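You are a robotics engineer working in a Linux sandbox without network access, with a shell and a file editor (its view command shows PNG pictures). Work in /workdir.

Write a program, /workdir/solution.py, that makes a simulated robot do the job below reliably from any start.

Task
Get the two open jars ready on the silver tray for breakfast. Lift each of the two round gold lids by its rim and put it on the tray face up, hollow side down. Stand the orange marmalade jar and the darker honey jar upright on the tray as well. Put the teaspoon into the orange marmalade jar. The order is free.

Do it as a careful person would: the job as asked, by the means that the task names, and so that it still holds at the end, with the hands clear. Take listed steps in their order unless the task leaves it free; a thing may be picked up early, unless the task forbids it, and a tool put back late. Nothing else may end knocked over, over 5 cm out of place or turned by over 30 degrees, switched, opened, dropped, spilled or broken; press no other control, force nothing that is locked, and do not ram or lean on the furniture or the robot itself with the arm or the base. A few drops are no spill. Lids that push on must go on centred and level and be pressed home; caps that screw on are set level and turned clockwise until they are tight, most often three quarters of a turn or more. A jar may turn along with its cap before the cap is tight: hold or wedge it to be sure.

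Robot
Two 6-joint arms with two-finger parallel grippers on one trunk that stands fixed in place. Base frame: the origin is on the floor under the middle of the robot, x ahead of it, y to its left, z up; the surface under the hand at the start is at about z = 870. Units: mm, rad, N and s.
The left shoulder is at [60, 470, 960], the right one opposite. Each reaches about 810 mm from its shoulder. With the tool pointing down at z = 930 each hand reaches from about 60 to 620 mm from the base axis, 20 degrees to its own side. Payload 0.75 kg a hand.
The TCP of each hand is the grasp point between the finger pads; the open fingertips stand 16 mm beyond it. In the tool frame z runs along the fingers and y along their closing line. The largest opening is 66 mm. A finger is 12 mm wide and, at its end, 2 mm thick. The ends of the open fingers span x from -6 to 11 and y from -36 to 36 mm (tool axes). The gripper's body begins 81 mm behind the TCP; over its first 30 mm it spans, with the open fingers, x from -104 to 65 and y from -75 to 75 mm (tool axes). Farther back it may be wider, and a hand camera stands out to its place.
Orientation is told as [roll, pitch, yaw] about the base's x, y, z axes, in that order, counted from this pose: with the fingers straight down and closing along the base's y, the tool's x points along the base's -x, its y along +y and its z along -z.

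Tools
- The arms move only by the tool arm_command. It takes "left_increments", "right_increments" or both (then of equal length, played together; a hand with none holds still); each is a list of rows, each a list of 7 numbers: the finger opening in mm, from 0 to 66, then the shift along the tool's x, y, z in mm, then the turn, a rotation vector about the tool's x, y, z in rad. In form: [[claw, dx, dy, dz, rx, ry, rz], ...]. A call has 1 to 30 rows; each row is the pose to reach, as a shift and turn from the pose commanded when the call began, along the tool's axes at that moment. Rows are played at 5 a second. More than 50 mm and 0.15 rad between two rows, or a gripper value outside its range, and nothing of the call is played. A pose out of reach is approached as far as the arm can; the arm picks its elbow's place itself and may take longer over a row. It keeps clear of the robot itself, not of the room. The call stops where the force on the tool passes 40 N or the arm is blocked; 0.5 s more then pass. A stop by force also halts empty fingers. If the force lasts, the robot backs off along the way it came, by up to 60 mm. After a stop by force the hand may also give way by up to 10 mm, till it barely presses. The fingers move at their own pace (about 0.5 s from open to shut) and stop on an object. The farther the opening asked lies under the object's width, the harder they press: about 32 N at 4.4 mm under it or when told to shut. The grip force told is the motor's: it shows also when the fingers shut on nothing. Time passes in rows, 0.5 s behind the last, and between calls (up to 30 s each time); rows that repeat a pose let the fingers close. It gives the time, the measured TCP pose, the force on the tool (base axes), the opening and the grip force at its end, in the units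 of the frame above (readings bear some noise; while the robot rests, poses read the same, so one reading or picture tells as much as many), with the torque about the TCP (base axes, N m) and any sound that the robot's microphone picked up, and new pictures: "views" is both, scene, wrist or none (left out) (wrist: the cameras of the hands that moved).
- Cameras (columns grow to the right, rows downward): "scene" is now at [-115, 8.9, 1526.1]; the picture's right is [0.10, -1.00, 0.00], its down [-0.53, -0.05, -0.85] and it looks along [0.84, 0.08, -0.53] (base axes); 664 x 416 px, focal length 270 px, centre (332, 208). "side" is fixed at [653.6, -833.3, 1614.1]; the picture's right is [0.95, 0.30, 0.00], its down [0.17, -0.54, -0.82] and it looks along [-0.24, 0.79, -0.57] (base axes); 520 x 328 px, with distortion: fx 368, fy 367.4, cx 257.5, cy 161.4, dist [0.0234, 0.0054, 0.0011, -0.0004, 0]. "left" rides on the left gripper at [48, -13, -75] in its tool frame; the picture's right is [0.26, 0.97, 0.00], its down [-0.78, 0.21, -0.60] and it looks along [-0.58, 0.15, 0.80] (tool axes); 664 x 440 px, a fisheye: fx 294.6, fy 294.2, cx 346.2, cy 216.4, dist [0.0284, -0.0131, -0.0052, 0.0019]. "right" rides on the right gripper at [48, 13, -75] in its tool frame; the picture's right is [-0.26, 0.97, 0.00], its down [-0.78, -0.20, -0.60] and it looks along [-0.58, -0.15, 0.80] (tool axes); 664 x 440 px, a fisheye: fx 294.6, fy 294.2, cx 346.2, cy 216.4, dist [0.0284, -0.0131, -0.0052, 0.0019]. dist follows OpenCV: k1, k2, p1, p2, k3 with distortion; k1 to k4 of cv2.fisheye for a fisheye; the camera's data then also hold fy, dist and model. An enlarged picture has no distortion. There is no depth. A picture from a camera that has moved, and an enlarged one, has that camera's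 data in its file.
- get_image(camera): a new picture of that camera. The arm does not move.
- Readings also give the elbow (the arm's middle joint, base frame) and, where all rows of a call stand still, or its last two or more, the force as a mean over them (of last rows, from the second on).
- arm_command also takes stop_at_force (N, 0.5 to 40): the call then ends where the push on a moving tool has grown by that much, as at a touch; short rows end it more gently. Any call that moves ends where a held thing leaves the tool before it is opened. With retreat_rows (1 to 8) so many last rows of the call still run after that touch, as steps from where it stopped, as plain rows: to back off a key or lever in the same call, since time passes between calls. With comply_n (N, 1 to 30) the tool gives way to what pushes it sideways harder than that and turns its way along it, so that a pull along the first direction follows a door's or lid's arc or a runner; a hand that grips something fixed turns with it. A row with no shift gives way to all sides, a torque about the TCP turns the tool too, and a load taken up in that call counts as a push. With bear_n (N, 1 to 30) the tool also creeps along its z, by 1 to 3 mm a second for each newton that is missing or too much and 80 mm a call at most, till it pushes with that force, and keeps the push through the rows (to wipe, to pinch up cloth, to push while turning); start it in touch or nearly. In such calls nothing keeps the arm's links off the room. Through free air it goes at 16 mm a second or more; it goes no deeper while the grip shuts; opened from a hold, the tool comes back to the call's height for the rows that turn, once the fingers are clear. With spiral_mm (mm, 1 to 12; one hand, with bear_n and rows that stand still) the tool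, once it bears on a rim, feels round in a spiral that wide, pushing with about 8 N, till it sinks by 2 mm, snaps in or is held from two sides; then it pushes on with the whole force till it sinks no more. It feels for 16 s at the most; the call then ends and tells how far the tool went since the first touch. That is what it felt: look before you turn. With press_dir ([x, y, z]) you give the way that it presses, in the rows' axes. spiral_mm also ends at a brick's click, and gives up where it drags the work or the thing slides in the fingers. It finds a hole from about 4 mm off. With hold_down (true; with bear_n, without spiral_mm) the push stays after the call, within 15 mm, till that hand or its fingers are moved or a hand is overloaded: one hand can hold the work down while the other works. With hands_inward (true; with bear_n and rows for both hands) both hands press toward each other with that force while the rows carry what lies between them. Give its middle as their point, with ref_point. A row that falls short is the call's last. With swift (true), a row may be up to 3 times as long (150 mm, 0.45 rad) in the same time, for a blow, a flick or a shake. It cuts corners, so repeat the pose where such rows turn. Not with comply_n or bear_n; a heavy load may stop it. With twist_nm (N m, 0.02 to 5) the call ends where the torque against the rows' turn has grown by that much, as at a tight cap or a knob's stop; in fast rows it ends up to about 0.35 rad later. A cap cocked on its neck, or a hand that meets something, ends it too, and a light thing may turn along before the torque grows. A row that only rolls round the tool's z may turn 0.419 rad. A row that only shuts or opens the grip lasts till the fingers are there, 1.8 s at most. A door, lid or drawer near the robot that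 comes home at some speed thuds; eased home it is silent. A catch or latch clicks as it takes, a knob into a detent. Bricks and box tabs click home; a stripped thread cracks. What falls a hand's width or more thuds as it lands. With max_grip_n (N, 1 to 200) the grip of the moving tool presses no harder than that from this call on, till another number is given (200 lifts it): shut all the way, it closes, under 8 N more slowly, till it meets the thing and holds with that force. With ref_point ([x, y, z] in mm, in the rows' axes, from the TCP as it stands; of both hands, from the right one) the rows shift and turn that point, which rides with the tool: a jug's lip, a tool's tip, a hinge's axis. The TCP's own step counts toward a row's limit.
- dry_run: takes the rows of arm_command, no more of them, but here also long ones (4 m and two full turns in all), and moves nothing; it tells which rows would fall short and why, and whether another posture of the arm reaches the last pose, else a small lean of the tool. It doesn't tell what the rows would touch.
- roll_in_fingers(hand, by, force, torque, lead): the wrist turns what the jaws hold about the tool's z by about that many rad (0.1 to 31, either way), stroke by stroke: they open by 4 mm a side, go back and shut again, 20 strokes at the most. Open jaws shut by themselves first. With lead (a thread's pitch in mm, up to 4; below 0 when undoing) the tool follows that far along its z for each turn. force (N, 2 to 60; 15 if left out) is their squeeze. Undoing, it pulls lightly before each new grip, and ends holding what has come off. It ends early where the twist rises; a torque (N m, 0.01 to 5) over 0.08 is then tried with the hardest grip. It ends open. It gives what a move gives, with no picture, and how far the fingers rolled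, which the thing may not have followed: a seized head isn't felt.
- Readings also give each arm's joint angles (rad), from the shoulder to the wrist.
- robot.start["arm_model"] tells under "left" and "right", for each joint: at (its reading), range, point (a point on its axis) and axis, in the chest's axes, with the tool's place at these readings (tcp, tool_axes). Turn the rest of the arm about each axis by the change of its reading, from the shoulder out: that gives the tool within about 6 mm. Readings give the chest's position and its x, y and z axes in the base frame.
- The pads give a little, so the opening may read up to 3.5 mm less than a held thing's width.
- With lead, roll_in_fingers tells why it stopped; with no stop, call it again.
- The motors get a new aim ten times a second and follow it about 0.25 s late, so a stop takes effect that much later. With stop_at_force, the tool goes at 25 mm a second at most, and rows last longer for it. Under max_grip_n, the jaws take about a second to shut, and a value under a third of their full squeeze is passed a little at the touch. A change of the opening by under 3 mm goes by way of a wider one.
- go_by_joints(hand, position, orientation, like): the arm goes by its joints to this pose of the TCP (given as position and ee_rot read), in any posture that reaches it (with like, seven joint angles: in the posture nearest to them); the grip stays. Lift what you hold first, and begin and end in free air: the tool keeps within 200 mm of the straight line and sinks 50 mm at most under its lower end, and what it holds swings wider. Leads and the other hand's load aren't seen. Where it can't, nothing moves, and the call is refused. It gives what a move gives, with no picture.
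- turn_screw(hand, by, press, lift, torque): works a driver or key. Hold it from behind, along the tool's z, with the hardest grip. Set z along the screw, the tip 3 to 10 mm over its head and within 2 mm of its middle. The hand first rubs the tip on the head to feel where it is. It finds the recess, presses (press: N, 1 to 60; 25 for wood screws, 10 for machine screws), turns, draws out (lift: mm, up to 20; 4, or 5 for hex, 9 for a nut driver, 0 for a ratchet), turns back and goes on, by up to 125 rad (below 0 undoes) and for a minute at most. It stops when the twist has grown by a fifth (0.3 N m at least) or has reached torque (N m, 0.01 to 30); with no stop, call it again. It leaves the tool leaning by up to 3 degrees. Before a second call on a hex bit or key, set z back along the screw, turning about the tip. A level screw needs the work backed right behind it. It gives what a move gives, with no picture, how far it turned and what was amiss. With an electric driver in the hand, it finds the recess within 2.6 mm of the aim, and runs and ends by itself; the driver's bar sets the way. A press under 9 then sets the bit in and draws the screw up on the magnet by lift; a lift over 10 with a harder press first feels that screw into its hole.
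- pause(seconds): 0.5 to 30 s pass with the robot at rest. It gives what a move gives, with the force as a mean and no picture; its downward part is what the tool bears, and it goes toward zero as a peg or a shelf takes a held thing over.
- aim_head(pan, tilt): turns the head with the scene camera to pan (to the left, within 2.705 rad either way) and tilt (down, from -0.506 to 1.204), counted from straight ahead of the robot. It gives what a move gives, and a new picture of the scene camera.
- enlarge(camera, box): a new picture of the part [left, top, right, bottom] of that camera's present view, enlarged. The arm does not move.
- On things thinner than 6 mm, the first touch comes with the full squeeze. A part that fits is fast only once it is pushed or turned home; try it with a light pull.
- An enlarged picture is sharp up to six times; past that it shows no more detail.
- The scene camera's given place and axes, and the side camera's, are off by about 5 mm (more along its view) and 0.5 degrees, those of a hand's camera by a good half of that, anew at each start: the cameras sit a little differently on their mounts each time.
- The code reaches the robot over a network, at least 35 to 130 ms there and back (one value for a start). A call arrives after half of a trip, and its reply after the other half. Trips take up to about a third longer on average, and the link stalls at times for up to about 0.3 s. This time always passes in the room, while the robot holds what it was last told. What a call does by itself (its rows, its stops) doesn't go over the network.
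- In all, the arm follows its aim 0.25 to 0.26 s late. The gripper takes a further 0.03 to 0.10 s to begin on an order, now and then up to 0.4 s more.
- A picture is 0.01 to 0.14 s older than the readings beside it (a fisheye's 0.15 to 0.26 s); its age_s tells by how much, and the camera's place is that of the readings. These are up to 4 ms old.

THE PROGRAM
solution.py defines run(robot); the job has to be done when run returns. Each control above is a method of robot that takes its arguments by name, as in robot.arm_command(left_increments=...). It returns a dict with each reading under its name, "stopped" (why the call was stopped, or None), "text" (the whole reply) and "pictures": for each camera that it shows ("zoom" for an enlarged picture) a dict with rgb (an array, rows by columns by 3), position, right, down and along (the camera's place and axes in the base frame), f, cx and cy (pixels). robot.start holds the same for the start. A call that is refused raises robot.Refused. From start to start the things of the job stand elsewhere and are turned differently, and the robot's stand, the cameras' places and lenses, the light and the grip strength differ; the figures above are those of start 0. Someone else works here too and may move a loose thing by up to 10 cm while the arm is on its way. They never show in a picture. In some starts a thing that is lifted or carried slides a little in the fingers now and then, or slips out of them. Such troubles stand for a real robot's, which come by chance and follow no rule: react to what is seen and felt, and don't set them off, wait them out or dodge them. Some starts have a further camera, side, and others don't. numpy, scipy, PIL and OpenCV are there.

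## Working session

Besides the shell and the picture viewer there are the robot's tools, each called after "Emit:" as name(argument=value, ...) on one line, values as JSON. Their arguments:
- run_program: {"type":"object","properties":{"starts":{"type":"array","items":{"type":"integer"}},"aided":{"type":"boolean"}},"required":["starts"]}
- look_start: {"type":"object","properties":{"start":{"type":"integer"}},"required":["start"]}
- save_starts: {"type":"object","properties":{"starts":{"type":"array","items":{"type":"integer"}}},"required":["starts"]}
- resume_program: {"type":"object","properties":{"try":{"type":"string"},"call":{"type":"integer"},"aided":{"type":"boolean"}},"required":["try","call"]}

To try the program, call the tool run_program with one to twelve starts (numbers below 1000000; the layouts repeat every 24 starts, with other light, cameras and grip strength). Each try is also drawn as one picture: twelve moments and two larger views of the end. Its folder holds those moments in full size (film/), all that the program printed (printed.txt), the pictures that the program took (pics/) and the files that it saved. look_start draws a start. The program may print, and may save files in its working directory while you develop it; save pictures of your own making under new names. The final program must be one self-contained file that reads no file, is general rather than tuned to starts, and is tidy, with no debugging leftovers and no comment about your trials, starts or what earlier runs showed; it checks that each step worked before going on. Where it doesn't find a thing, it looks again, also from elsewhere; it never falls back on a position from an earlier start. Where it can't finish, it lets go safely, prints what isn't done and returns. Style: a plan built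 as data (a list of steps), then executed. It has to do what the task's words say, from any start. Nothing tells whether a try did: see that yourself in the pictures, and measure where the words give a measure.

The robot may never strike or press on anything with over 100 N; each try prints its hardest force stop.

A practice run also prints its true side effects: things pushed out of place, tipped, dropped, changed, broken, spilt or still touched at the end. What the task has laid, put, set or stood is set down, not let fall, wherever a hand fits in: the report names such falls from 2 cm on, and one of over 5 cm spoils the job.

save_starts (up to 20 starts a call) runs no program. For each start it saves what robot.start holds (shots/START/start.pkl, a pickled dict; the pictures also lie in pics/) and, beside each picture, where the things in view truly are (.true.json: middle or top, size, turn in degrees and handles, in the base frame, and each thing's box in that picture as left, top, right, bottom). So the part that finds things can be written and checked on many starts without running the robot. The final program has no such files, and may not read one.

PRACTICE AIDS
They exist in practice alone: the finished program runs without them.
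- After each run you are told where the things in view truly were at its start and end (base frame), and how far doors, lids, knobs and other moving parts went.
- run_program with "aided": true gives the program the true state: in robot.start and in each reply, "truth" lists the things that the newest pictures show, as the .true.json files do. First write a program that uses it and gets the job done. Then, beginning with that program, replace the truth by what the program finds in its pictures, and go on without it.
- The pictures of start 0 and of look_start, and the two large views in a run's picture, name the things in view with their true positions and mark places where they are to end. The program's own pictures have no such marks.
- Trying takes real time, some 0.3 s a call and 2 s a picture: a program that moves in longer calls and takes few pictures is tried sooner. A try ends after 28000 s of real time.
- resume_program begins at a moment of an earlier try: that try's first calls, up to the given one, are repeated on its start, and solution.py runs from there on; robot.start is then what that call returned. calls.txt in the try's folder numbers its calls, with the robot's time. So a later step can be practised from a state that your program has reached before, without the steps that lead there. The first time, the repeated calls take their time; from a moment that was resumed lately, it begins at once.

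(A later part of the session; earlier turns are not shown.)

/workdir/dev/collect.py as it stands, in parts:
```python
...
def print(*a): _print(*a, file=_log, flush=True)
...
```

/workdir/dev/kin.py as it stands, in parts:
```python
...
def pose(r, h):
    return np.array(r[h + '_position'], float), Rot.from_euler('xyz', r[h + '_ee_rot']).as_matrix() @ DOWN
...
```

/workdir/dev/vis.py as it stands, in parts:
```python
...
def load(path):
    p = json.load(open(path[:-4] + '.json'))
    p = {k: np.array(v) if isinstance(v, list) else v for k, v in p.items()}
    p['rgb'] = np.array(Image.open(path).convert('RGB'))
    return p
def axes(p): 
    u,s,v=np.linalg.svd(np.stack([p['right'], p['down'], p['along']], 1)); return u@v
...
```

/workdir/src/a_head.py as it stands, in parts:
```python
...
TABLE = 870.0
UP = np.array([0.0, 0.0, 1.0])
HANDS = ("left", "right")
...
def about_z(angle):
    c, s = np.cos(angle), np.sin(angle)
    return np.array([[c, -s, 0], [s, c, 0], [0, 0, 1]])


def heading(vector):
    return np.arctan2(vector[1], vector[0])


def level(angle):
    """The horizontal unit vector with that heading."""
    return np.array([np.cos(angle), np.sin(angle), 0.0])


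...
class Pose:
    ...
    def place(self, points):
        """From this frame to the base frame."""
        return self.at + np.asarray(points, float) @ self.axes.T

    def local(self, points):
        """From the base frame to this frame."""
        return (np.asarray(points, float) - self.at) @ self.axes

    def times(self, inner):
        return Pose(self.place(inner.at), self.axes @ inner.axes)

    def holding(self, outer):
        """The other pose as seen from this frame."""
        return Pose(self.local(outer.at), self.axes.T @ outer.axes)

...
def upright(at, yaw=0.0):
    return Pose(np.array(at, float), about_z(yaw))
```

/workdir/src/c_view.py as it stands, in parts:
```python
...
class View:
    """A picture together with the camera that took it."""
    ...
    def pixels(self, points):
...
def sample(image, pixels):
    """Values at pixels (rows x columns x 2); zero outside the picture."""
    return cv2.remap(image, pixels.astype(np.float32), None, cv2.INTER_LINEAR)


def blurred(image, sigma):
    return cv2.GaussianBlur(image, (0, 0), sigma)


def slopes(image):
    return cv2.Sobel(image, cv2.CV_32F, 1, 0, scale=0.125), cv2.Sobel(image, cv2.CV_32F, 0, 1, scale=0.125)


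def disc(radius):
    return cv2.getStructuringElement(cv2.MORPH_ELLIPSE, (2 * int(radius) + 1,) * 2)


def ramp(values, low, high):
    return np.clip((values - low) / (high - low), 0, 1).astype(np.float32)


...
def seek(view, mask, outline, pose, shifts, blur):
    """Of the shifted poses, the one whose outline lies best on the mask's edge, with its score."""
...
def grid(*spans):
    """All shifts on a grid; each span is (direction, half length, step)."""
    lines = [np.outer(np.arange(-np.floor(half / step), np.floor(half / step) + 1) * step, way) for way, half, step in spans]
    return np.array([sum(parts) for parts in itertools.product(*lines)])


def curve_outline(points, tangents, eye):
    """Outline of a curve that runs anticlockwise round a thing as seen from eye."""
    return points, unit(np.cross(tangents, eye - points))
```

```bash
cd /workdir; cat > src/d_shapes.py <<'E'
# ---------------------------------------------------------------- the shapes of things

def along(line, spacing):
    """Evenly spaced points on a polyline."""
    lengths = np.r_[0, np.cumsum(np.linalg.norm(np.diff(line, axis=0), axis=1))]
    places = np.arange(spacing / 2, lengths[-1], spacing)
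    return np.stack([np.interp(places, lengths, column) for column in line.T], axis=1)


class Round:
    """A solid of revolution, given by (radius, height) from its foot to its top."""

    def __init__(self, profile):
        self.profile = np.array([(0, profile[0][1]), *profile, (0, profile[-1][1])], float)
        self.radius, self.height = self.profile.max(axis=0)
        self.rings = np.vstack([along(self.profile[1:-1], 2.0), profile])

    def outline(self, pose, eye):
        seen_from = pose.local(eye)
        low, high = self.profile[:-1], self.profile[1:]
        outward, upward = (high - low)[:, 1], (low - high)[:, 0]
        facing = outward * low[:, 0] + upward * (low[:, 1] - seen_from[2])
        grazing = np.arccos(np.clip(facing / np.maximum(outward * np.hypot(*seen_from[:2]), 1e-6), -1, 1))
        path = np.vstack([np.linspace((*corner, a), (*corner, b), 16)
                          for corner, a, b in zip(high, grazing, grazing[1:])])
        radius, height, angle = path.T
        half = np.stack([radius * np.cos(angle), radius * np.sin(angle), height], axis=1)
        line = along(np.vstack([half, half[::-1] * [1, -1, 1]]), 2.0) @ about_z(heading(seen_from)).T
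        rays = line - seen_from
        crossing = (self.rings[:, 1] - seen_from[2]) / np.where(np.abs(rays[:, 2:]) < 1e-3, 1e-3, rays[:, 2:])
        off_axis = np.linalg.norm(seen_from[:2] + crossing[..., None] * rays[:, None, :2], axis=2)
        free = (off_axis > self.rings[:, 0] - 0.3).all(axis=1)
        tangents = np.roll(line, -1, axis=0) - np.roll(line, 1, axis=0)
        return curve_outline(pose.place(line[free]), tangents[free] @ pose.axes.T, eye)


LID = Round([(30.1, 0), (30.1, 12), (29.5, 13.4), (28.2, 14)])
MARMALADE = Round([(31, 0), (34.5, 2), (36, 6), (36, 69), (34.5, 75), (28, 85), (29, 87), (27.4, 89.5),
                   (27.4, 95), (28, 97), (28, 100), (27, 103)])
HONEY = Round([(30, 0), (33.5, 2), (35, 6), (35, 62), (33.5, 68), (27, 78), (28.2, 80), (26.2, 82.5),
               (26.2, 88), (26.8, 90), (26.8, 93), (26, 96)])


def finger_outline(opening):
    """The edges of the two fingertips as the hand's camera sees them."""
    edge = np.array([(11.3, 7.6, 0), (8.3, 0, 16), (-2.0, 0, 16), (-10.5, 2.1, -10)]) + (0, opening / 2, 0)
    parts = np.linspace(0.15, 0.85, 10)[:, None]
    points = np.vstack([a + parts * (b - a) for a, b in zip(edge, edge[1:])])
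    tangents = np.repeat(np.diff(edge, axis=0), len(parts), axis=0)
    points, tangents = np.vstack([points, points * [1, -1, 1]]), np.vstack([tangents, tangents * [-1, 1, -1]])
    return lambda pose, eye: curve_outline(pose.place(points), tangents @ pose.axes.T, eye)


# ---------------------------------------------------------------- telling things from the counter

def balanced(view, centre):
    """The picture with its colours divided by that of the counter around centre."""
    ring = grid(((1, 0, 0), 160, 10), ((0, 1, 0), 160, 10)) + (centre[0], centre[1], TABLE)
    colours = sample(view.rgb, view.pixels(ring)[None])[0]
    light = colours.mean(axis=1)
    plain = (light > 0.6 * np.percentile(light, 95)) & (np.ptp(colours, axis=1) < 0.4 * light)
    return view.rgb / (np.median(colours[plain], axis=0) if plain.any() else np.full(3, 140, np.float32))


def warmth(colours):
    """Near 0 for the counter and for steel, over 0.3 for gold, orange and red."""
    return (colours[..., 0] - colours[..., 2]) / (colours[..., 0] + colours[..., 2] + 0.12)


def edginess(colours):
    """Relative change of colour from pixel to pixel."""
    smooth = blurred(colours, 0.6)
    slope_x, slope_y = slopes(smooth)
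    return np.sqrt((slope_x ** 2 + slope_y ** 2).mean(axis=2)) / (0.5 + 0.5 * smooth.mean(axis=2))


def gold_mask(colours):
    return cv2.morphologyEx(ramp(warmth(colours), 0.08, 0.32), cv2.MORPH_CLOSE, disc(3))


def solid_mask(colours, gap):
    """Whatever is coloured or has sharp edges, with gaps of that many pixels closed."""
    mask = np.maximum(ramp(warmth(colours), 0.1, 0.35), ramp(edginess(colours), 0.02, 0.07))
    return cv2.morphologyEx(mask, cv2.MORPH_CLOSE, disc(gap))


def finger_mask(view):
    grey = view.rgb.mean(axis=2)
    return ramp(-grey / np.percentile(grey[60:200, 220:460], 75), -0.95, -0.2)


E
cat > dev/common.py <<'E'
import sys,pickle,glob,os,time
for f in sorted(glob.glob('/workdir/src/[a-z]_*.py')): exec(compile(open(f).read(),f,'exec'))
from PIL import Image
np.set_printoptions(precision=1,suppress=True,linewidth=200)
def draw(v,items,box=None,K=1,gain=1.2,base=None):
    im=np.clip(v.rgb*gain,0,255).astype(np.uint8) if base is None else np.repeat((base*200).astype(np.uint8)[...,None],3,2)
    im=cv2.resize(im,None,fx=K,fy=K,interpolation=cv2.INTER_CUBIC)
    for pts,col in items:
        for u in (v.pixels(pts)+.5)*K-.5:
            if np.all(np.abs(u)<5000): cv2.circle(im,(int(u[0]*16),int(u[1]*16)),12,col,-1,cv2.LINE_AA,4)
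    if box is not None:
        im=np.pad(im,((600,600),(600,600),(0,0)))[600+int(box[1]*K):600+int(box[1]*K)+int(box[3]*K),600+int(box[0]*K):600+int(box[0]*K)+int(box[2]*K)]
    return im
def sheet(ims,cols,path='/workdir/dev/m.png'):
    h=max(i.shape[0] for i in ims);w=max(i.shape[1] for i in ims)
    W=np.zeros((h*((len(ims)+cols-1)//cols),w*cols,3),np.uint8)
    for k,i in enumerate(ims): W[h*(k//cols):h*(k//cols)+i.shape[0],w*(k%cols):w*(k%cols)+i.shape[1]]=i
    Image.fromarray(W).save(path)
def calib(pic,pose,width=66):
    v=View(pic); v.pose=pose.holding(v.pose); I=upright([0,0,0]); F=finger_mask(v); o=finger_outline(width)
    p,sc=seek(v,F,o,I,grid(([1,0,0],10,1),([0,1,0],10,1),([0,0,1],9,3)),2)
    f=fit(v,F,o,p,I,v.pose.at,[3,3,3,.005,.005,.005],5)
    return f.pose.holding(v.pose),f
E
cat > dev/ev1.py <<'E'
exec(open('dev/common.py').read())
ims=[]
for run in sorted(glob.glob('runs/00[67]_*')):
    D=pickle.load(open(run+'/data.pkl','rb'))
    mount={}
    for h in HANDS:
        c=[calib(d['pics'][h],Pose(*d['pose'])) for d in D if d['hand']==h]
        good=[m for m,f in c if f.support>.95]
        if good: mount[h]=Pose(np.median([m.at for m in good],0),good[0].axes); print(run,h,len(good),len(c),mount[h].at,np.std([m.at for m in good],0).round(2).tolist())
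    for d in D:
        if not d['hand'] or 'spoon' in d['tag']: continue
        h=d['hand']; P=Pose(*d['pose']); v=View(d['pics'][h],P.times(mount[h]))
        name=d['tag'][:-1]; t=min((t for t in d['truth'] if t['name']==name),key=lambda t:np.linalg.norm(t['centre']-P.at))
        S={'lid':LID,'honey jar':HONEY}.get(name,MARMALADE)
        E=upright([*t['centre'][:2],TABLE]); col=balanced(v,E.at)
        F=gold_mask(col) if S is LID else solid_mask(col,4)
        t0=time.time()
        p,sc=seek(v,F,S.outline,E,grid(([1,0,0],27,3),([0,1,0],27,3),([0,0,1],21,3)),3)
        f=fit(v,F,S.outline,p,E,P.at,[10,10,10,.06,.06,.06],8,0.3 if S is LID else 1.0)
        top=f.pose.place([0,0,S.height-6]); Q=Rotation.align_vectors([UP],[f.pose.axes[:,2]])[0]
        A=about_z(P.axes[:,1]@[0,0,0]+heading(P.axes[:,1])-np.pi/2)
        print('  ',h[0],d['tag'][:3],d['tag'][-1],'seek %.2f sup %.2f vis %.2f'%(sc,f.support,f.visible),'off',(top-E.place([0,0,S.height-6]))@A,'tilt',np.degrees(Q.as_rotvec()@A)[:2],'tcp err',(E.place([0,0,S.height-6])-Q.apply(top-P.at)-P.at)@A)
        ims.append(draw(v,[(S.outline(f.pose,v.pose.at)[0],(0,255,0))],(200,0,300,200),1))
sheet(ims[:60],6)
E
python3 dev/ev1.py > dev/o.txt; head -62 dev/o.txt; grep runs dev/o.txt | tail -8
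```

```text
runs/006_start1 left 5 9 [ 48.  -12.1 -75.7] [0.06, 0.03, 0.04]
runs/006_start1 right 4 6 [ 45.9  13.7 -75.1] [0.07, 0.01, 0.07]
   l lid 1 seek 0.87 sup 0.98 vis 1.00 off [ 2.5  2.1 -5.5] tilt [-1.4 -0.3] tcp err [-2.9  0.1  5.3]
   l lid 2 seek 0.79 sup 0.94 vis 1.00 off [ 1.9  1.2 -3.9] tilt [-1.7 -0.4] tcp err [-2.3  0.2  3.7]
   l lid 3 seek 0.83 sup 0.93 vis 1.00 off [ 1.9  1.3 -3. ] tilt [-1.6 -0.6] tcp err [-2.2 -0.4  2.9]
   r lid 1 seek 0.88 sup 1.00 vis 1.00 off [ 6.1 -3.1 -9.4] tilt [2.5 0.2] tcp err [-5.8 -1.1  9.7]
   r lid 2 seek 0.80 sup 0.96 vis 1.00 off [ 5.3 -0.4 -6.9] tilt [ 3. -0.] tcp err [-5.3 -2.3  6.9]
   r lid 3 seek 0.74 sup 0.93 vis 1.00 off [ 5.1  0.4 -5.9] tilt [3.2 0.1] tcp err [-5.1 -2.3  5.8]
   r hon 1 seek 0.73 sup 0.97 vis 1.00 off [-1.8  4.  -1.7] tilt [3.3 0.1] tcp err [ 1.9 -7.8  1.6]
   r hon 2 seek 0.66 sup 0.85 vis 1.00 off [-1.4  3.  -1.5] tilt [3.8 0.5] tcp err [ 1.7 -5.3  1.7]
   r hon 3 seek 0.60 sup 0.84 vis 1.00 off [-1.2  3.6 -1.5] tilt [3.7 0.5] tcp err [ 1.4 -5.   1.6]
   l ora 1 seek 0.70 sup 0.75 vis 1.00 off [-1.  -1.1 -1.3] tilt [-1.3  0.2] tcp err [1.2 2.6 1.6]
   l ora 2 seek 0.68 sup 0.79 vis 1.00 off [-1.1 -0.9 -0.5] tilt [-1.4  0.2] tcp err [1.2 1.8 0.8]
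   l ora 3 seek 0.64 sup 0.82 vis 1.00 off [-0.4 -0.4 -0.2] tilt [-1.5  0.1] tcp err [0.5 1.  0.2]
runs/006_start2 left 5 9 [ 47.1 -10.5 -73.8] [0.06, 0.1, 0.03]
runs/006_start2 right 5 6 [ 48.9  14.8 -74. ] [0.08, 0.08, 0.02]
   l lid 1 seek 0.87 sup 0.97 vis 1.00 off [ -3.3   6.8 -11.1] tilt [ 1.2 -2.7] tcp err [-1.1 -8.8  9.2]
   l lid 2 seek 0.82 sup 0.94 vis 1.00 off [-1.3  7.5 -8.4] tilt [ 1.5 -3.1] tcp err [-1.5 -8.9  7.2]
   l lid 3 seek 0.84 sup 0.91 vis 1.00 off [-0.4  7.9 -7. ] tilt [ 1.6 -3.1] tcp err [-1.4 -8.8  6.1]
   r lid 1 seek 0.86 sup 1.00 vis 1.00 off [  2.2  -4.9 -14.9] tilt [ 0.4 -1.8] tcp err [-5.3  4.3 13.5]
   r lid 2 seek 0.81 sup 0.94 vis 1.00 off [  3.2  -3.7 -11.1] tilt [ 0.2 -2.3] tcp err [-5.4  3.5 10.2]
   r lid 3 seek 0.77 sup 0.94 vis 1.00 off [ 4.3 -3.5 -9.9] tilt [ 0.2 -2.2] tcp err [-5.8  3.4  9.2]
   r hon 1 seek 0.84 sup 0.93 vis 1.00 off [ -6.2  -0.4 -10.1] tilt [ 0.7 -0.7] tcp err [ 5.2 -0.5  8.8]
   r hon 2 seek 0.82 sup 0.89 vis 1.00 off [-3.4  0.5 -7.6] tilt [ 1.2 -0.2] tcp err [ 3.3 -1.4  7.5]
   r hon 3 seek 0.74 sup 0.89 vis 1.00 off [-2.1  0.8 -7.5] tilt [ 1.2 -0.9] tcp err [ 1.6 -1.4  6.9]
   l ora 1 seek 0.71 sup 0.86 vis 1.00 off [ -5.1   4.3 -12.7] tilt [ 2.1 -1.8] tcp err [ 2.7 -7.   9. ]
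   l ora 2 seek 0.55 sup 0.76 vis 0.86 off [ -2.6   5.4 -10. ] tilt [ 2.1 -2.3] tcp err [ 0.9 -6.9  7.5]
   l ora 3 seek 0.49 sup 0.78 vis 0.82 off [-1.1  5.4 -9. ] tilt [ 2.  -2.7] tcp err [-0.3 -6.4  7. ]
runs/007_start12 right 11 15 [ 47.   12.2 -74.7] [0.05, 0.08, 0.08]
   r lid 1 seek 0.89 sup 1.00 vis 1.00 off [ 3.1  1.9 -2.1] tilt [-1.4  0.5] tcp err [-2.4  0.2  2.5]
   r lid 2 seek 0.79 sup 0.95 vis 1.00 off [ 2.  0. -1.] tilt [-1.6  0.5] tcp err [-1.6  1.1  1.2]
   r lid 3 seek 0.71 sup 0.91 vis 1.00 off [ 1.6 -1.  -0.4] tilt [-1.6  0.5] tcp err [-1.4  1.8  0.5]
   r lid 1 seek 0.88 sup 1.00 vis 1.00 off [ 8.3 -0.6 -7.2] tilt [-1.4  1.1] tcp err [-6.5  3.   8. ]
   r lid 2 seek 0.85 sup 0.94 vis 1.00 off [ 6.5 -3.1 -4.8] tilt [-1.7  1. ] tcp err [-5.7  4.5  5.1]
   r lid 3 seek 0.79 sup 0.91 vis 1.00 off [ 6.2 -3.9 -3.8] tilt [-1.7  0.9] tcp err [-5.7  4.9  3.9]
   r hon 1 seek 0.76 sup 0.95 vis 1.00 off [-1.8 -0.4  3. ] tilt [-2.1  1.7] tcp err [3.6 2.7 0.2]
   r hon 2 seek 0.71 sup 0.92 vis 1.00 off [-1.6 -2.   1.9] tilt [-2.  2.] tcp err [2.8 3.2 0. ]
   r hon 3 seek 0.66 sup 0.84 vis 1.00 off [-1.5 -2.2  1.7] tilt [-1.9  2.7] tcp err [ 2.5  3.  -0.1]
   r ora 1 seek 0.70 sup 0.75 vis 1.00 off [-3.3 -2.3  3.8] tilt [-1.7  0.8] tcp err [ 4.2  4.2 -2.4]
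   r ora 2 seek 0.51 sup 0.68 vis 0.86 off [-2.9 -3.   3.2] tilt [-1.8  1.2] tcp err [ 3.5  4.  -2.3]
   r ora 3 seek 0.47 sup 0.74 vis 0.83 off [-2.9 -3.9  3.2] tilt [-1.9  1. ] tcp err [ 3.2  4.4 -2.7]
runs/007_start20 left 6 9 [ 47.8 -11.2 -74.6] [0.1, 0.04, 0.08]
runs/007_start20 right 3 6 [ 46.8  13.7 -71.8] [0.05, 0.12, 0.04]
   l lid 1 seek 0.89 sup 1.00 vis 1.00 off [ 3.6  0.2 -3.1] tilt [-0.5  1.1] tcp err [-2.   0.6  3.8]
   l lid 2 seek 0.88 sup 0.94 vis 1.00 off [ 2.6  0.4 -2.4] tilt [-0.5  0.7] tcp err [-2.   0.   2.6]
   l lid 3 seek 0.83 sup 0.93 vis 1.00 off [ 2.4  0.1 -2.1] tilt [-0.6  0.6] tcp err [-2.1  0.2  2.2]
   r lid 1 seek 0.86 sup 1.00 vis 1.00 off [ 4.3 -2.9 -9.6] tilt [ 2.1 -0.4] tcp err [-4.9 -0.7  9.4]
   r lid 2 seek 0.80 sup 0.94 vis 1.00 off [ 3.8 -1.  -7. ] tilt [ 2.3 -0.5] tcp err [-4.3 -0.9  6.8]
   r lid 3 seek 0.73 sup 0.90 vis 1.00 off [ 3.9 -0.7 -6.1] tilt [ 2.1 -0.7] tcp err [-4.3 -0.6  6. ]
   r hon 1 seek 0.77 sup 0.90 vis 0.99 off [-2.7  1.5 -2.9] tilt [2.5 0.4] tcp err [ 3.2 -4.4  3.4]
   r hon 2 seek 0.67 sup 0.88 vis 1.00 off [-2.2  1.9 -2.3] tilt [2.5 0.4] tcp err [ 2.4 -3.5  2.6]
   r hon 3 seek 0.60 sup 0.82 vis 0.98 off [-1.3  1.4 -2.3] tilt [2.6 0.2] tcp err [ 1.4 -2.5  2.3]
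   l ora 1 seek 0.74 sup 0.80 vis 1.00 off [-1.8 -1.2  1. ] tilt [-0.4  0.7] tcp err [2.6 1.7 0.4]
   l ora 2 seek 0.76 sup 0.85 vis 1.00 off [-1.4 -0.7  1.2] tilt [-0.5  0.4] tcp err [ 1.7  1.  -0.7]
   l ora 3 seek 0.74 sup 0.82 vis 1.00 off [-1.1 -0.5  1.1] tilt [-0.5  0.5] tcp err [ 1.3  0.7 -0.8]
runs/007_start39 left 5 9 [ 47.5 -13.5 -69.8] [0.05, 0.06, 0.03]
runs/007_start39 right 3 6 [ 49.8  10.9 -79.4] [0.01, 0.08, 0.01]
   l lid 1 seek 0.87 sup 1.00 vis 1.00 off [ 3.7  0.8 -3.6] tilt [-0.7  0.9] tcp err [-2.3  0.2  4.3]
   l lid 2 seek 0.82 sup 0.94 vis 1.00 off [ 2.6  0.2 -1.9] tilt [-0.9  0.5] tcp err [-2.2  0.5  2. ]
   l lid 3 seek 0.84 sup 0.92 vis 1.00 off [ 2.1 -0.1 -2.4] tilt [-1.1  0.3] tcp err [-1.9  0.6  2.5]
   r lid 1 seek 0.89 sup 1.00 vis 1.00 off [10.   1.8 -6. ] tilt [2.2 1.8] tcp err [-7.2 -5.3  7.2]
   r lid 2 seek 0.86 sup 0.96 vis 1.00 off [ 7.6  2.5 -4. ] tilt [2.8 1.8] tcp err [-6.1 -4.8  4.5]
runs/007_start39 left 5 9 [ 47.5 -13.5 -69.8] [0.05, 0.06, 0.03]
runs/007_start39 right 3 6 [ 49.8  10.9 -79.4] [0.01, 0.08, 0.01]
runs/007_start4 left 3 9 [ 52.1 -11.2 -80.8] [0.1, 0.04, 0.05]
runs/007_start4 right 3 6 [ 44.9  14.1 -72.4] [0.05, 0.01, 0.04]
runs/007_start47 left 8 9 [ 48.7 -12.4 -75.6] [0.05, 0.13, 0.1]
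runs/007_start47 right 6 6 [ 46.1  17.7 -75.8] [0.04, 0.02, 0.06]
runs/007_start6 left 6 9 [ 44.4 -11.5 -75.3] [0.05, 0.05, 0.05]
runs/007_start6 right 3 6 [ 48.4  13.1 -75.2] [0.02, 0.01, 0.05]
```

View /workdir/dev/m.png

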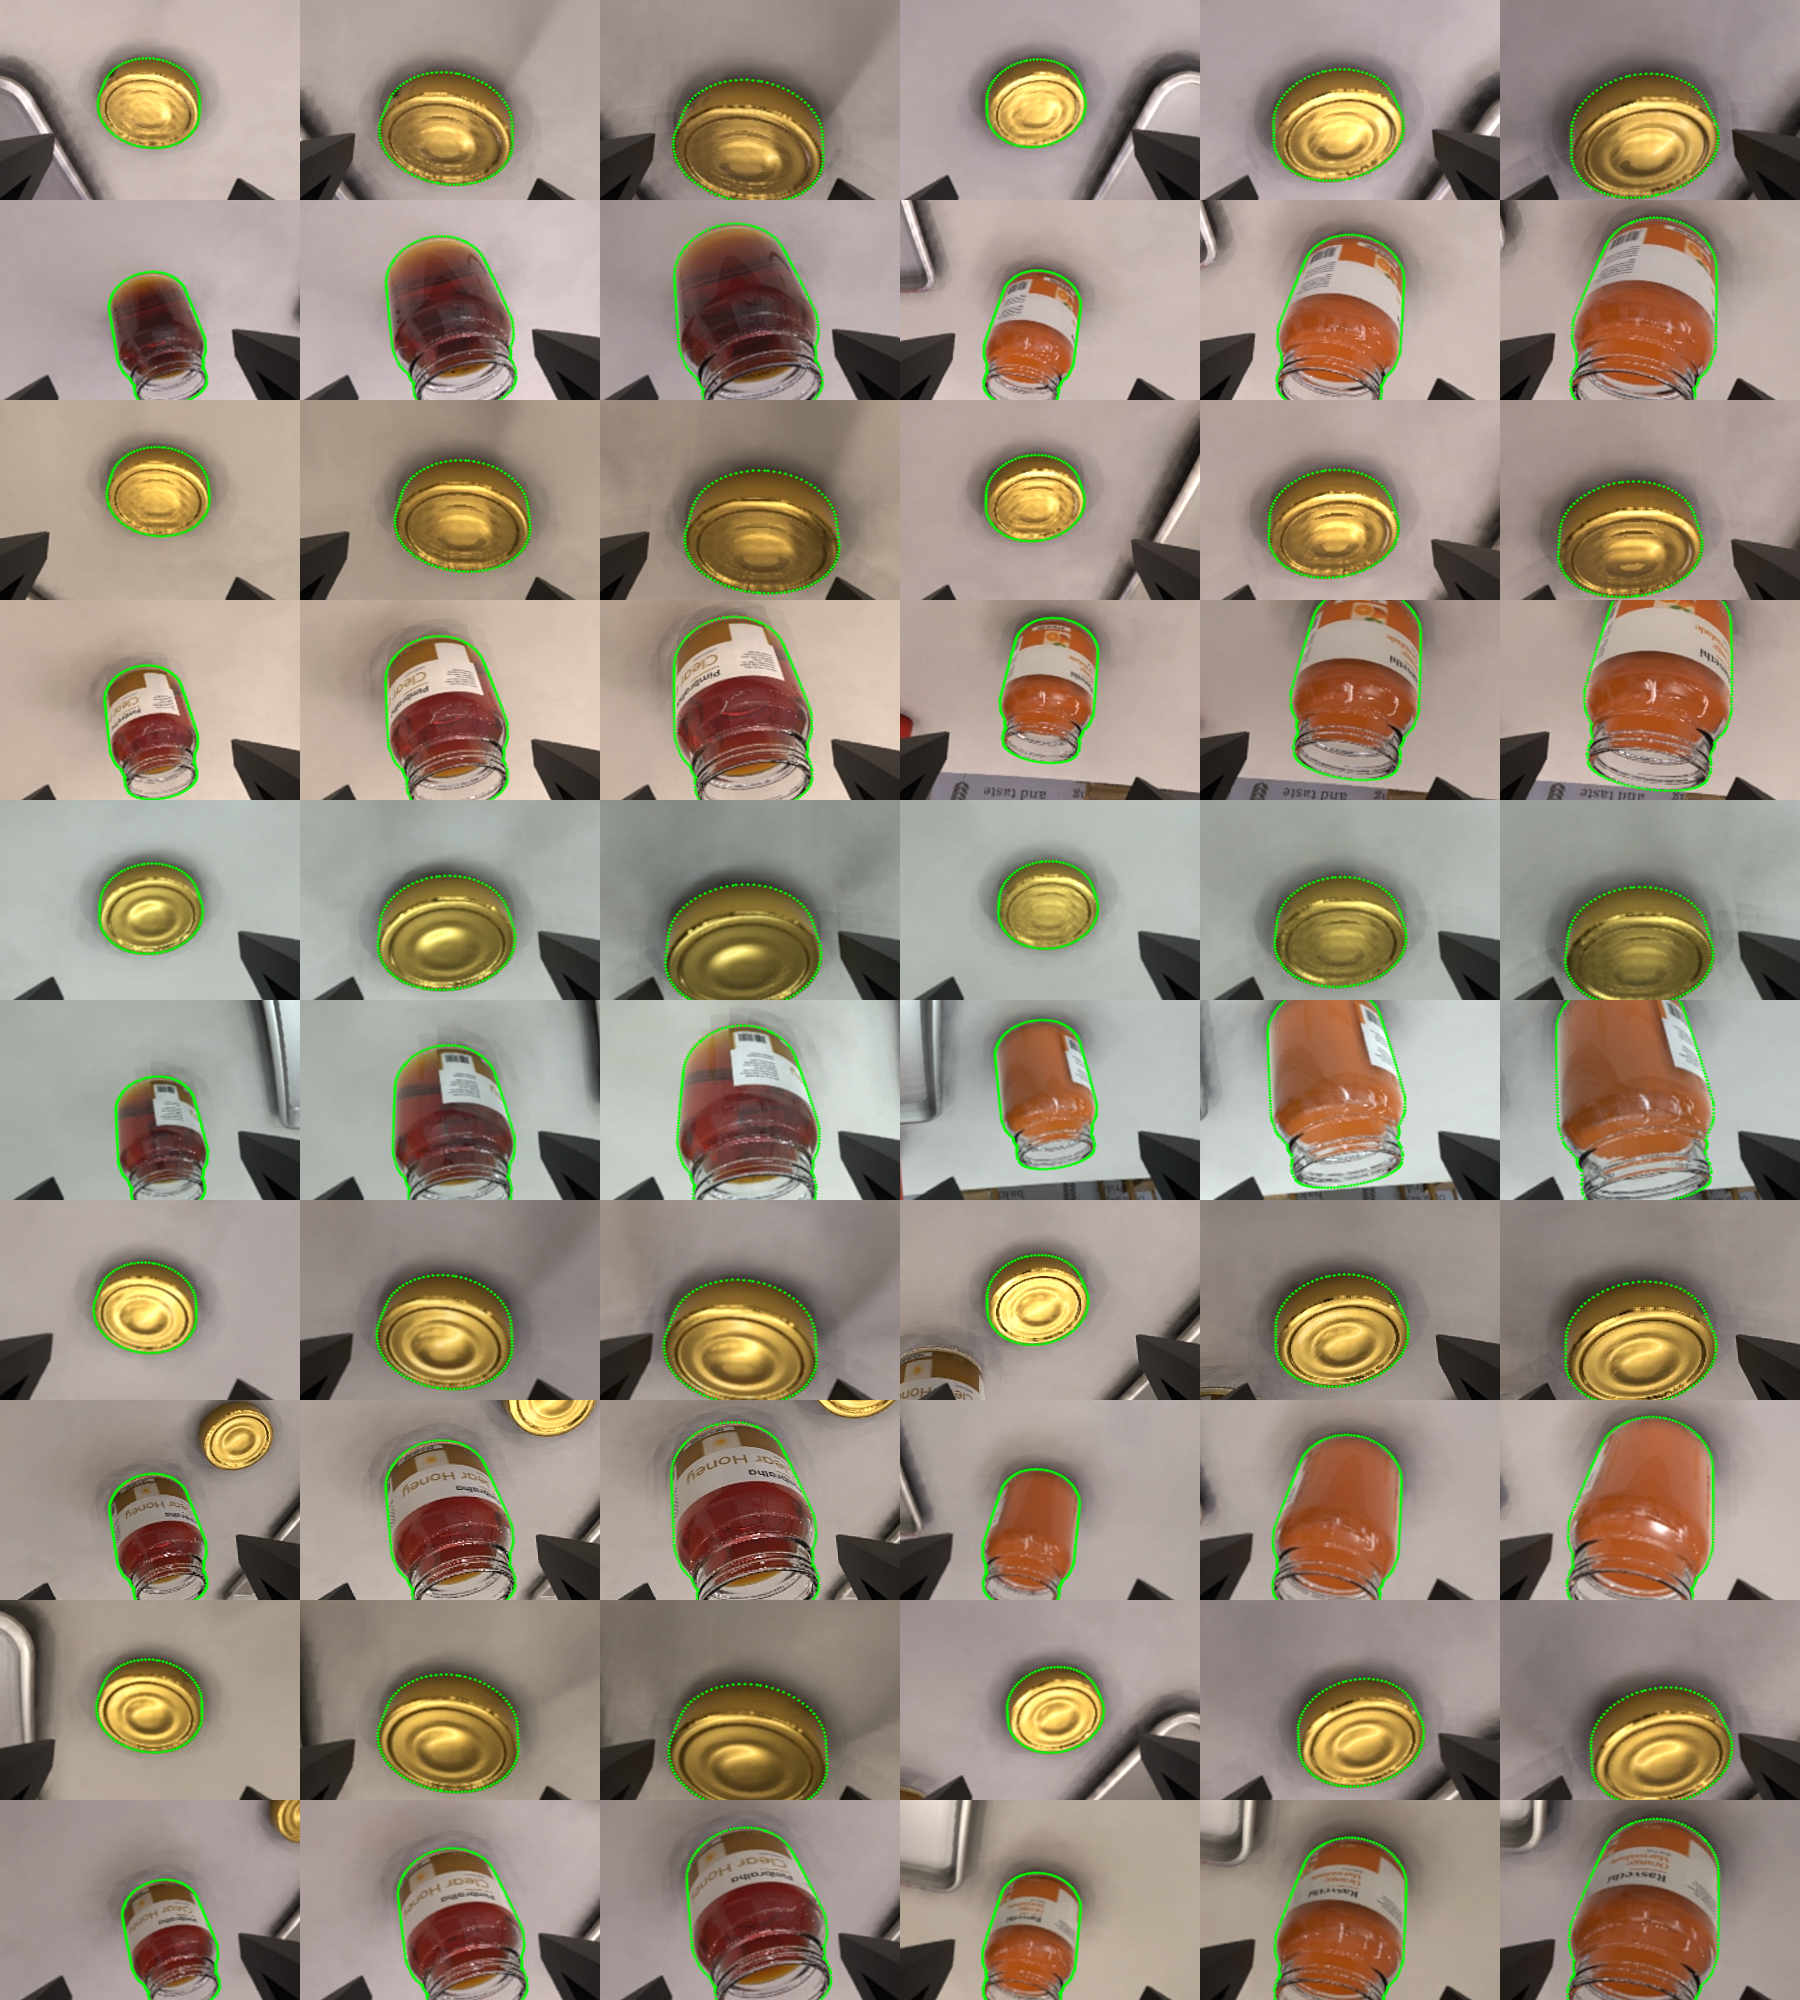

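```bash
cd /workdir; cat > dev/sp.py <<'E'
exec(open('dev/common.py').read())
import vis
def rect(v,P,e1,e2,n1,n2,S):
    a,b=np.meshgrid(np.arange(-n1*S,n1*S)/S,-np.arange(-n2*S,n2*S)/S)
    X=P+a[...,None]*e1+b[...,None]*e2
    im=np.clip(cv2.remap(v.rgb,v.pixels(X).astype(np.float32),None,cv2.INTER_CUBIC)*1.3,0,255).astype(np.uint8)
    for k in range(-n1,n1,10): im[::5,(k+n1)*S]=(0,255,255) if k else (255,0,0)
    for k in range(-n2,n2,10): im[(k+n2)*S,::5]=(0,255,255) if k else (255,0,0)
    return im
ims=[]
y=np.radians(26)
v=View(vis.load('runs/005_start10/pics/017_zoom.png')); ims.append(rect(v,np.array([350,172,876.]),level(y),level(y+np.pi/2),90,30,5))
v=View(vis.load('runs/005_start10/pics/013_zoom.png')); ims.append(rect(v,np.array([350,172,870.]),level(y),UP,90,30,5))
y=np.radians(-111)
v=View(vis.load('runs/003_start0/pics/007_zoom.png')); ims.append(rect(v,np.array([361,286,877.]),level(y),level(y+np.pi/2),90,30,5))
for run in ('006_start2','007_start4','007_start20'):
    D=pickle.load(open(f'runs/{run}/data.pkl','rb'))
    d=[d for d in D if d['tag']=='teaspoon1'][0]; h=d['hand']; P=Pose(*d['pose']); m,f=calib(d['pics'][h],P); v=View(d['pics'][h],P.times(m))
    t=[t for t in d['truth'] if t['name']=='teaspoon'][0]; y=np.radians(t['yaw'])
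    ims.append(rect(v,np.array(t['centre']),level(y),level(y+np.pi/2),90,30,5))
v=View(vis.load('runs/003_start0/pics/003_zoom.png')); 
ims.append(rect(v,np.array([560,96-135,888.]),level(np.pi/2),level(np.pi),90,30,5))
ims.append(rect(v,np.array([560+135,96,872.]),level(0),level(np.pi/2),90,30,5))
sheet(ims,2)
E
python3 dev/sp.py
```

```text
(no output)
```

View /workdir/dev/m.png

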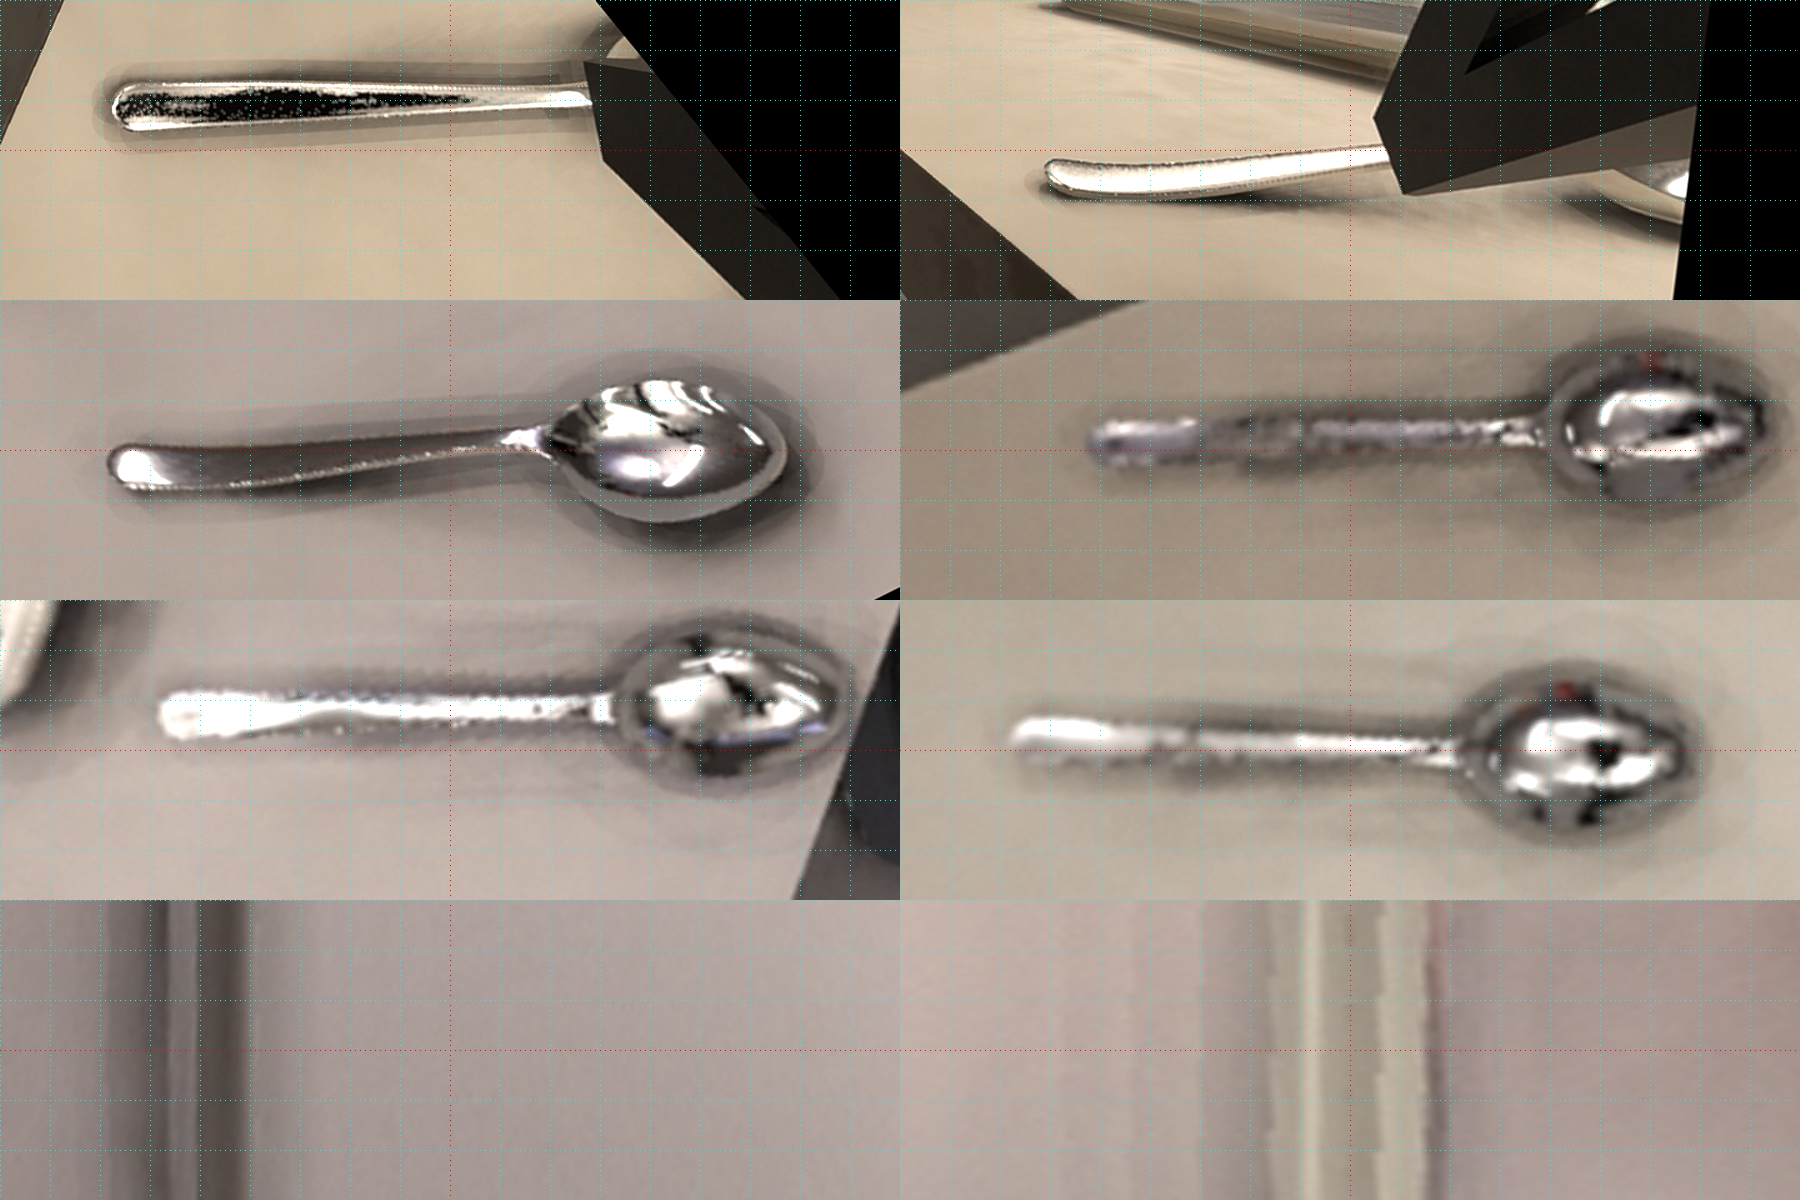

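```bash
cd /workdir; cat > dev/col.py <<'E'
exec(open('dev/common.py').read())
import json
R={}
for s in range(40):
    d=pickle.load(open(f'shots/{s}/start.pkl','rb'))
    for cam in ('scene','side'):
        v=View(d['pictures'][cam]); T=[t for t in json.load(open(f'shots/{s}/pics/000_{cam}.true.json'))['things'] if 'size' in t]
        tray=[t for t in T if 'tray' in t['name']][0]['centre']
        col=balanced(v,tray); hsv=cv2.cvtColor(col,cv2.COLOR_RGB2HSV); w=warmth(col)
        for t in T:
            if 'lid' in t['name']: zs=[10]
            elif 'jar' in t['name']: zs=[60,68]
            else: continue
            for z in zs:
                u=v.pixels(grid(([1,0,0],16,4),([0,1,0],16,4))+(*t['centre'][:2],870+z)).round().astype(int)
                u=u[(u>=0).all(1)&(u<v.size).all(1)]
                k=w[u[:,1],u[:,0]]>.25
                R.setdefault((t['name'],cam),[]).append(hsv[u[k,1],u[k,0]])
        m=(w>.6)&(np.abs((hsv[...,0]+180)%360-180)<8)&(hsv[...,2]>.6)
        n,lab,st,c=cv2.connectedComponentsWithStats(m.astype(np.uint8))
        if n>1: R.setdefault(('cup',cam),[]).append(hsv[lab==1+st[1:,4].argmax()])
np.set_printoptions(precision=2)
for k,a in R.items():
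    med=np.array([np.median(np.c_[(x[:,0]+180)%360-180,x[:,1:]],0) for x in a if len(x)>15])
    a=np.vstack(a); a[:,0]=(a[:,0]+180)%360-180
    print(k,'H',np.percentile(a[:,0],[2,10,50,90,98]),'S',np.percentile(a[:,1],[2,50,98]),'V',np.percentile(a[:,2],[2,50,98]),'| med range',med.min(0),med.max(0))
E
python3 dev/col.py
```

```text
('lid', 'scene') H [39.88 41.23 42.96 45.83 47.84] S [0.43 0.61 0.97] V [0.49 0.79 1.55] | med range [41.34  0.52  0.58] [47.32  0.72  1.4 ]
('honey jar', 'scene') H [-1.3   0.4   5.11 18.13 28.64] S [0.45 0.59 0.89] V [0.23 0.47 0.71] | med range [1.03 0.48 0.29] [23.33  0.76  0.62]
('orange marmalade jar', 'scene') H [ 9.16 17.53 20.48 22.77 23.99] S [0.47 0.7  1.  ] V [0.1  0.95 1.24] | med range [5.24 0.5  0.08] [22.44  1.    1.15]
('cup', 'scene') H [2.56 3.4  4.34 5.22 5.66] S [0.8  0.82 0.99] V [0.61 0.81 0.95] | med range [2.13 0.8  0.61] [5.15 0.98 0.95]
('lid', 'side') H [40.23 41.4  43.18 45.71 49.08] S [0.45 0.58 0.76] V [0.5  0.94 1.68] | med range [40.77  0.49  0.46] [48.96  0.69  1.67]
('honey jar', 'side') H [-1.64  0.11  2.89  7.7  15.43] S [0.45 0.57 0.81] V [0.35 0.54 0.93] | med range [-1.18  0.5   0.35] [14.43  0.75  0.91]
('orange marmalade jar', 'side') H [16.2  17.62 20.05 22.29 23.69] S [0.44 0.66 0.82] V [0.58 0.89 1.74] | med range [15.87  0.44  0.58] [23.14  0.81  1.74]
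('cup', 'side') H [0.82 2.05 3.44 4.58 5.24] S [0.8  0.99 1.  ] V [0.61 0.79 1.16] | med range [2.67 0.81 0.62] [4.61 1.   1.06]
```

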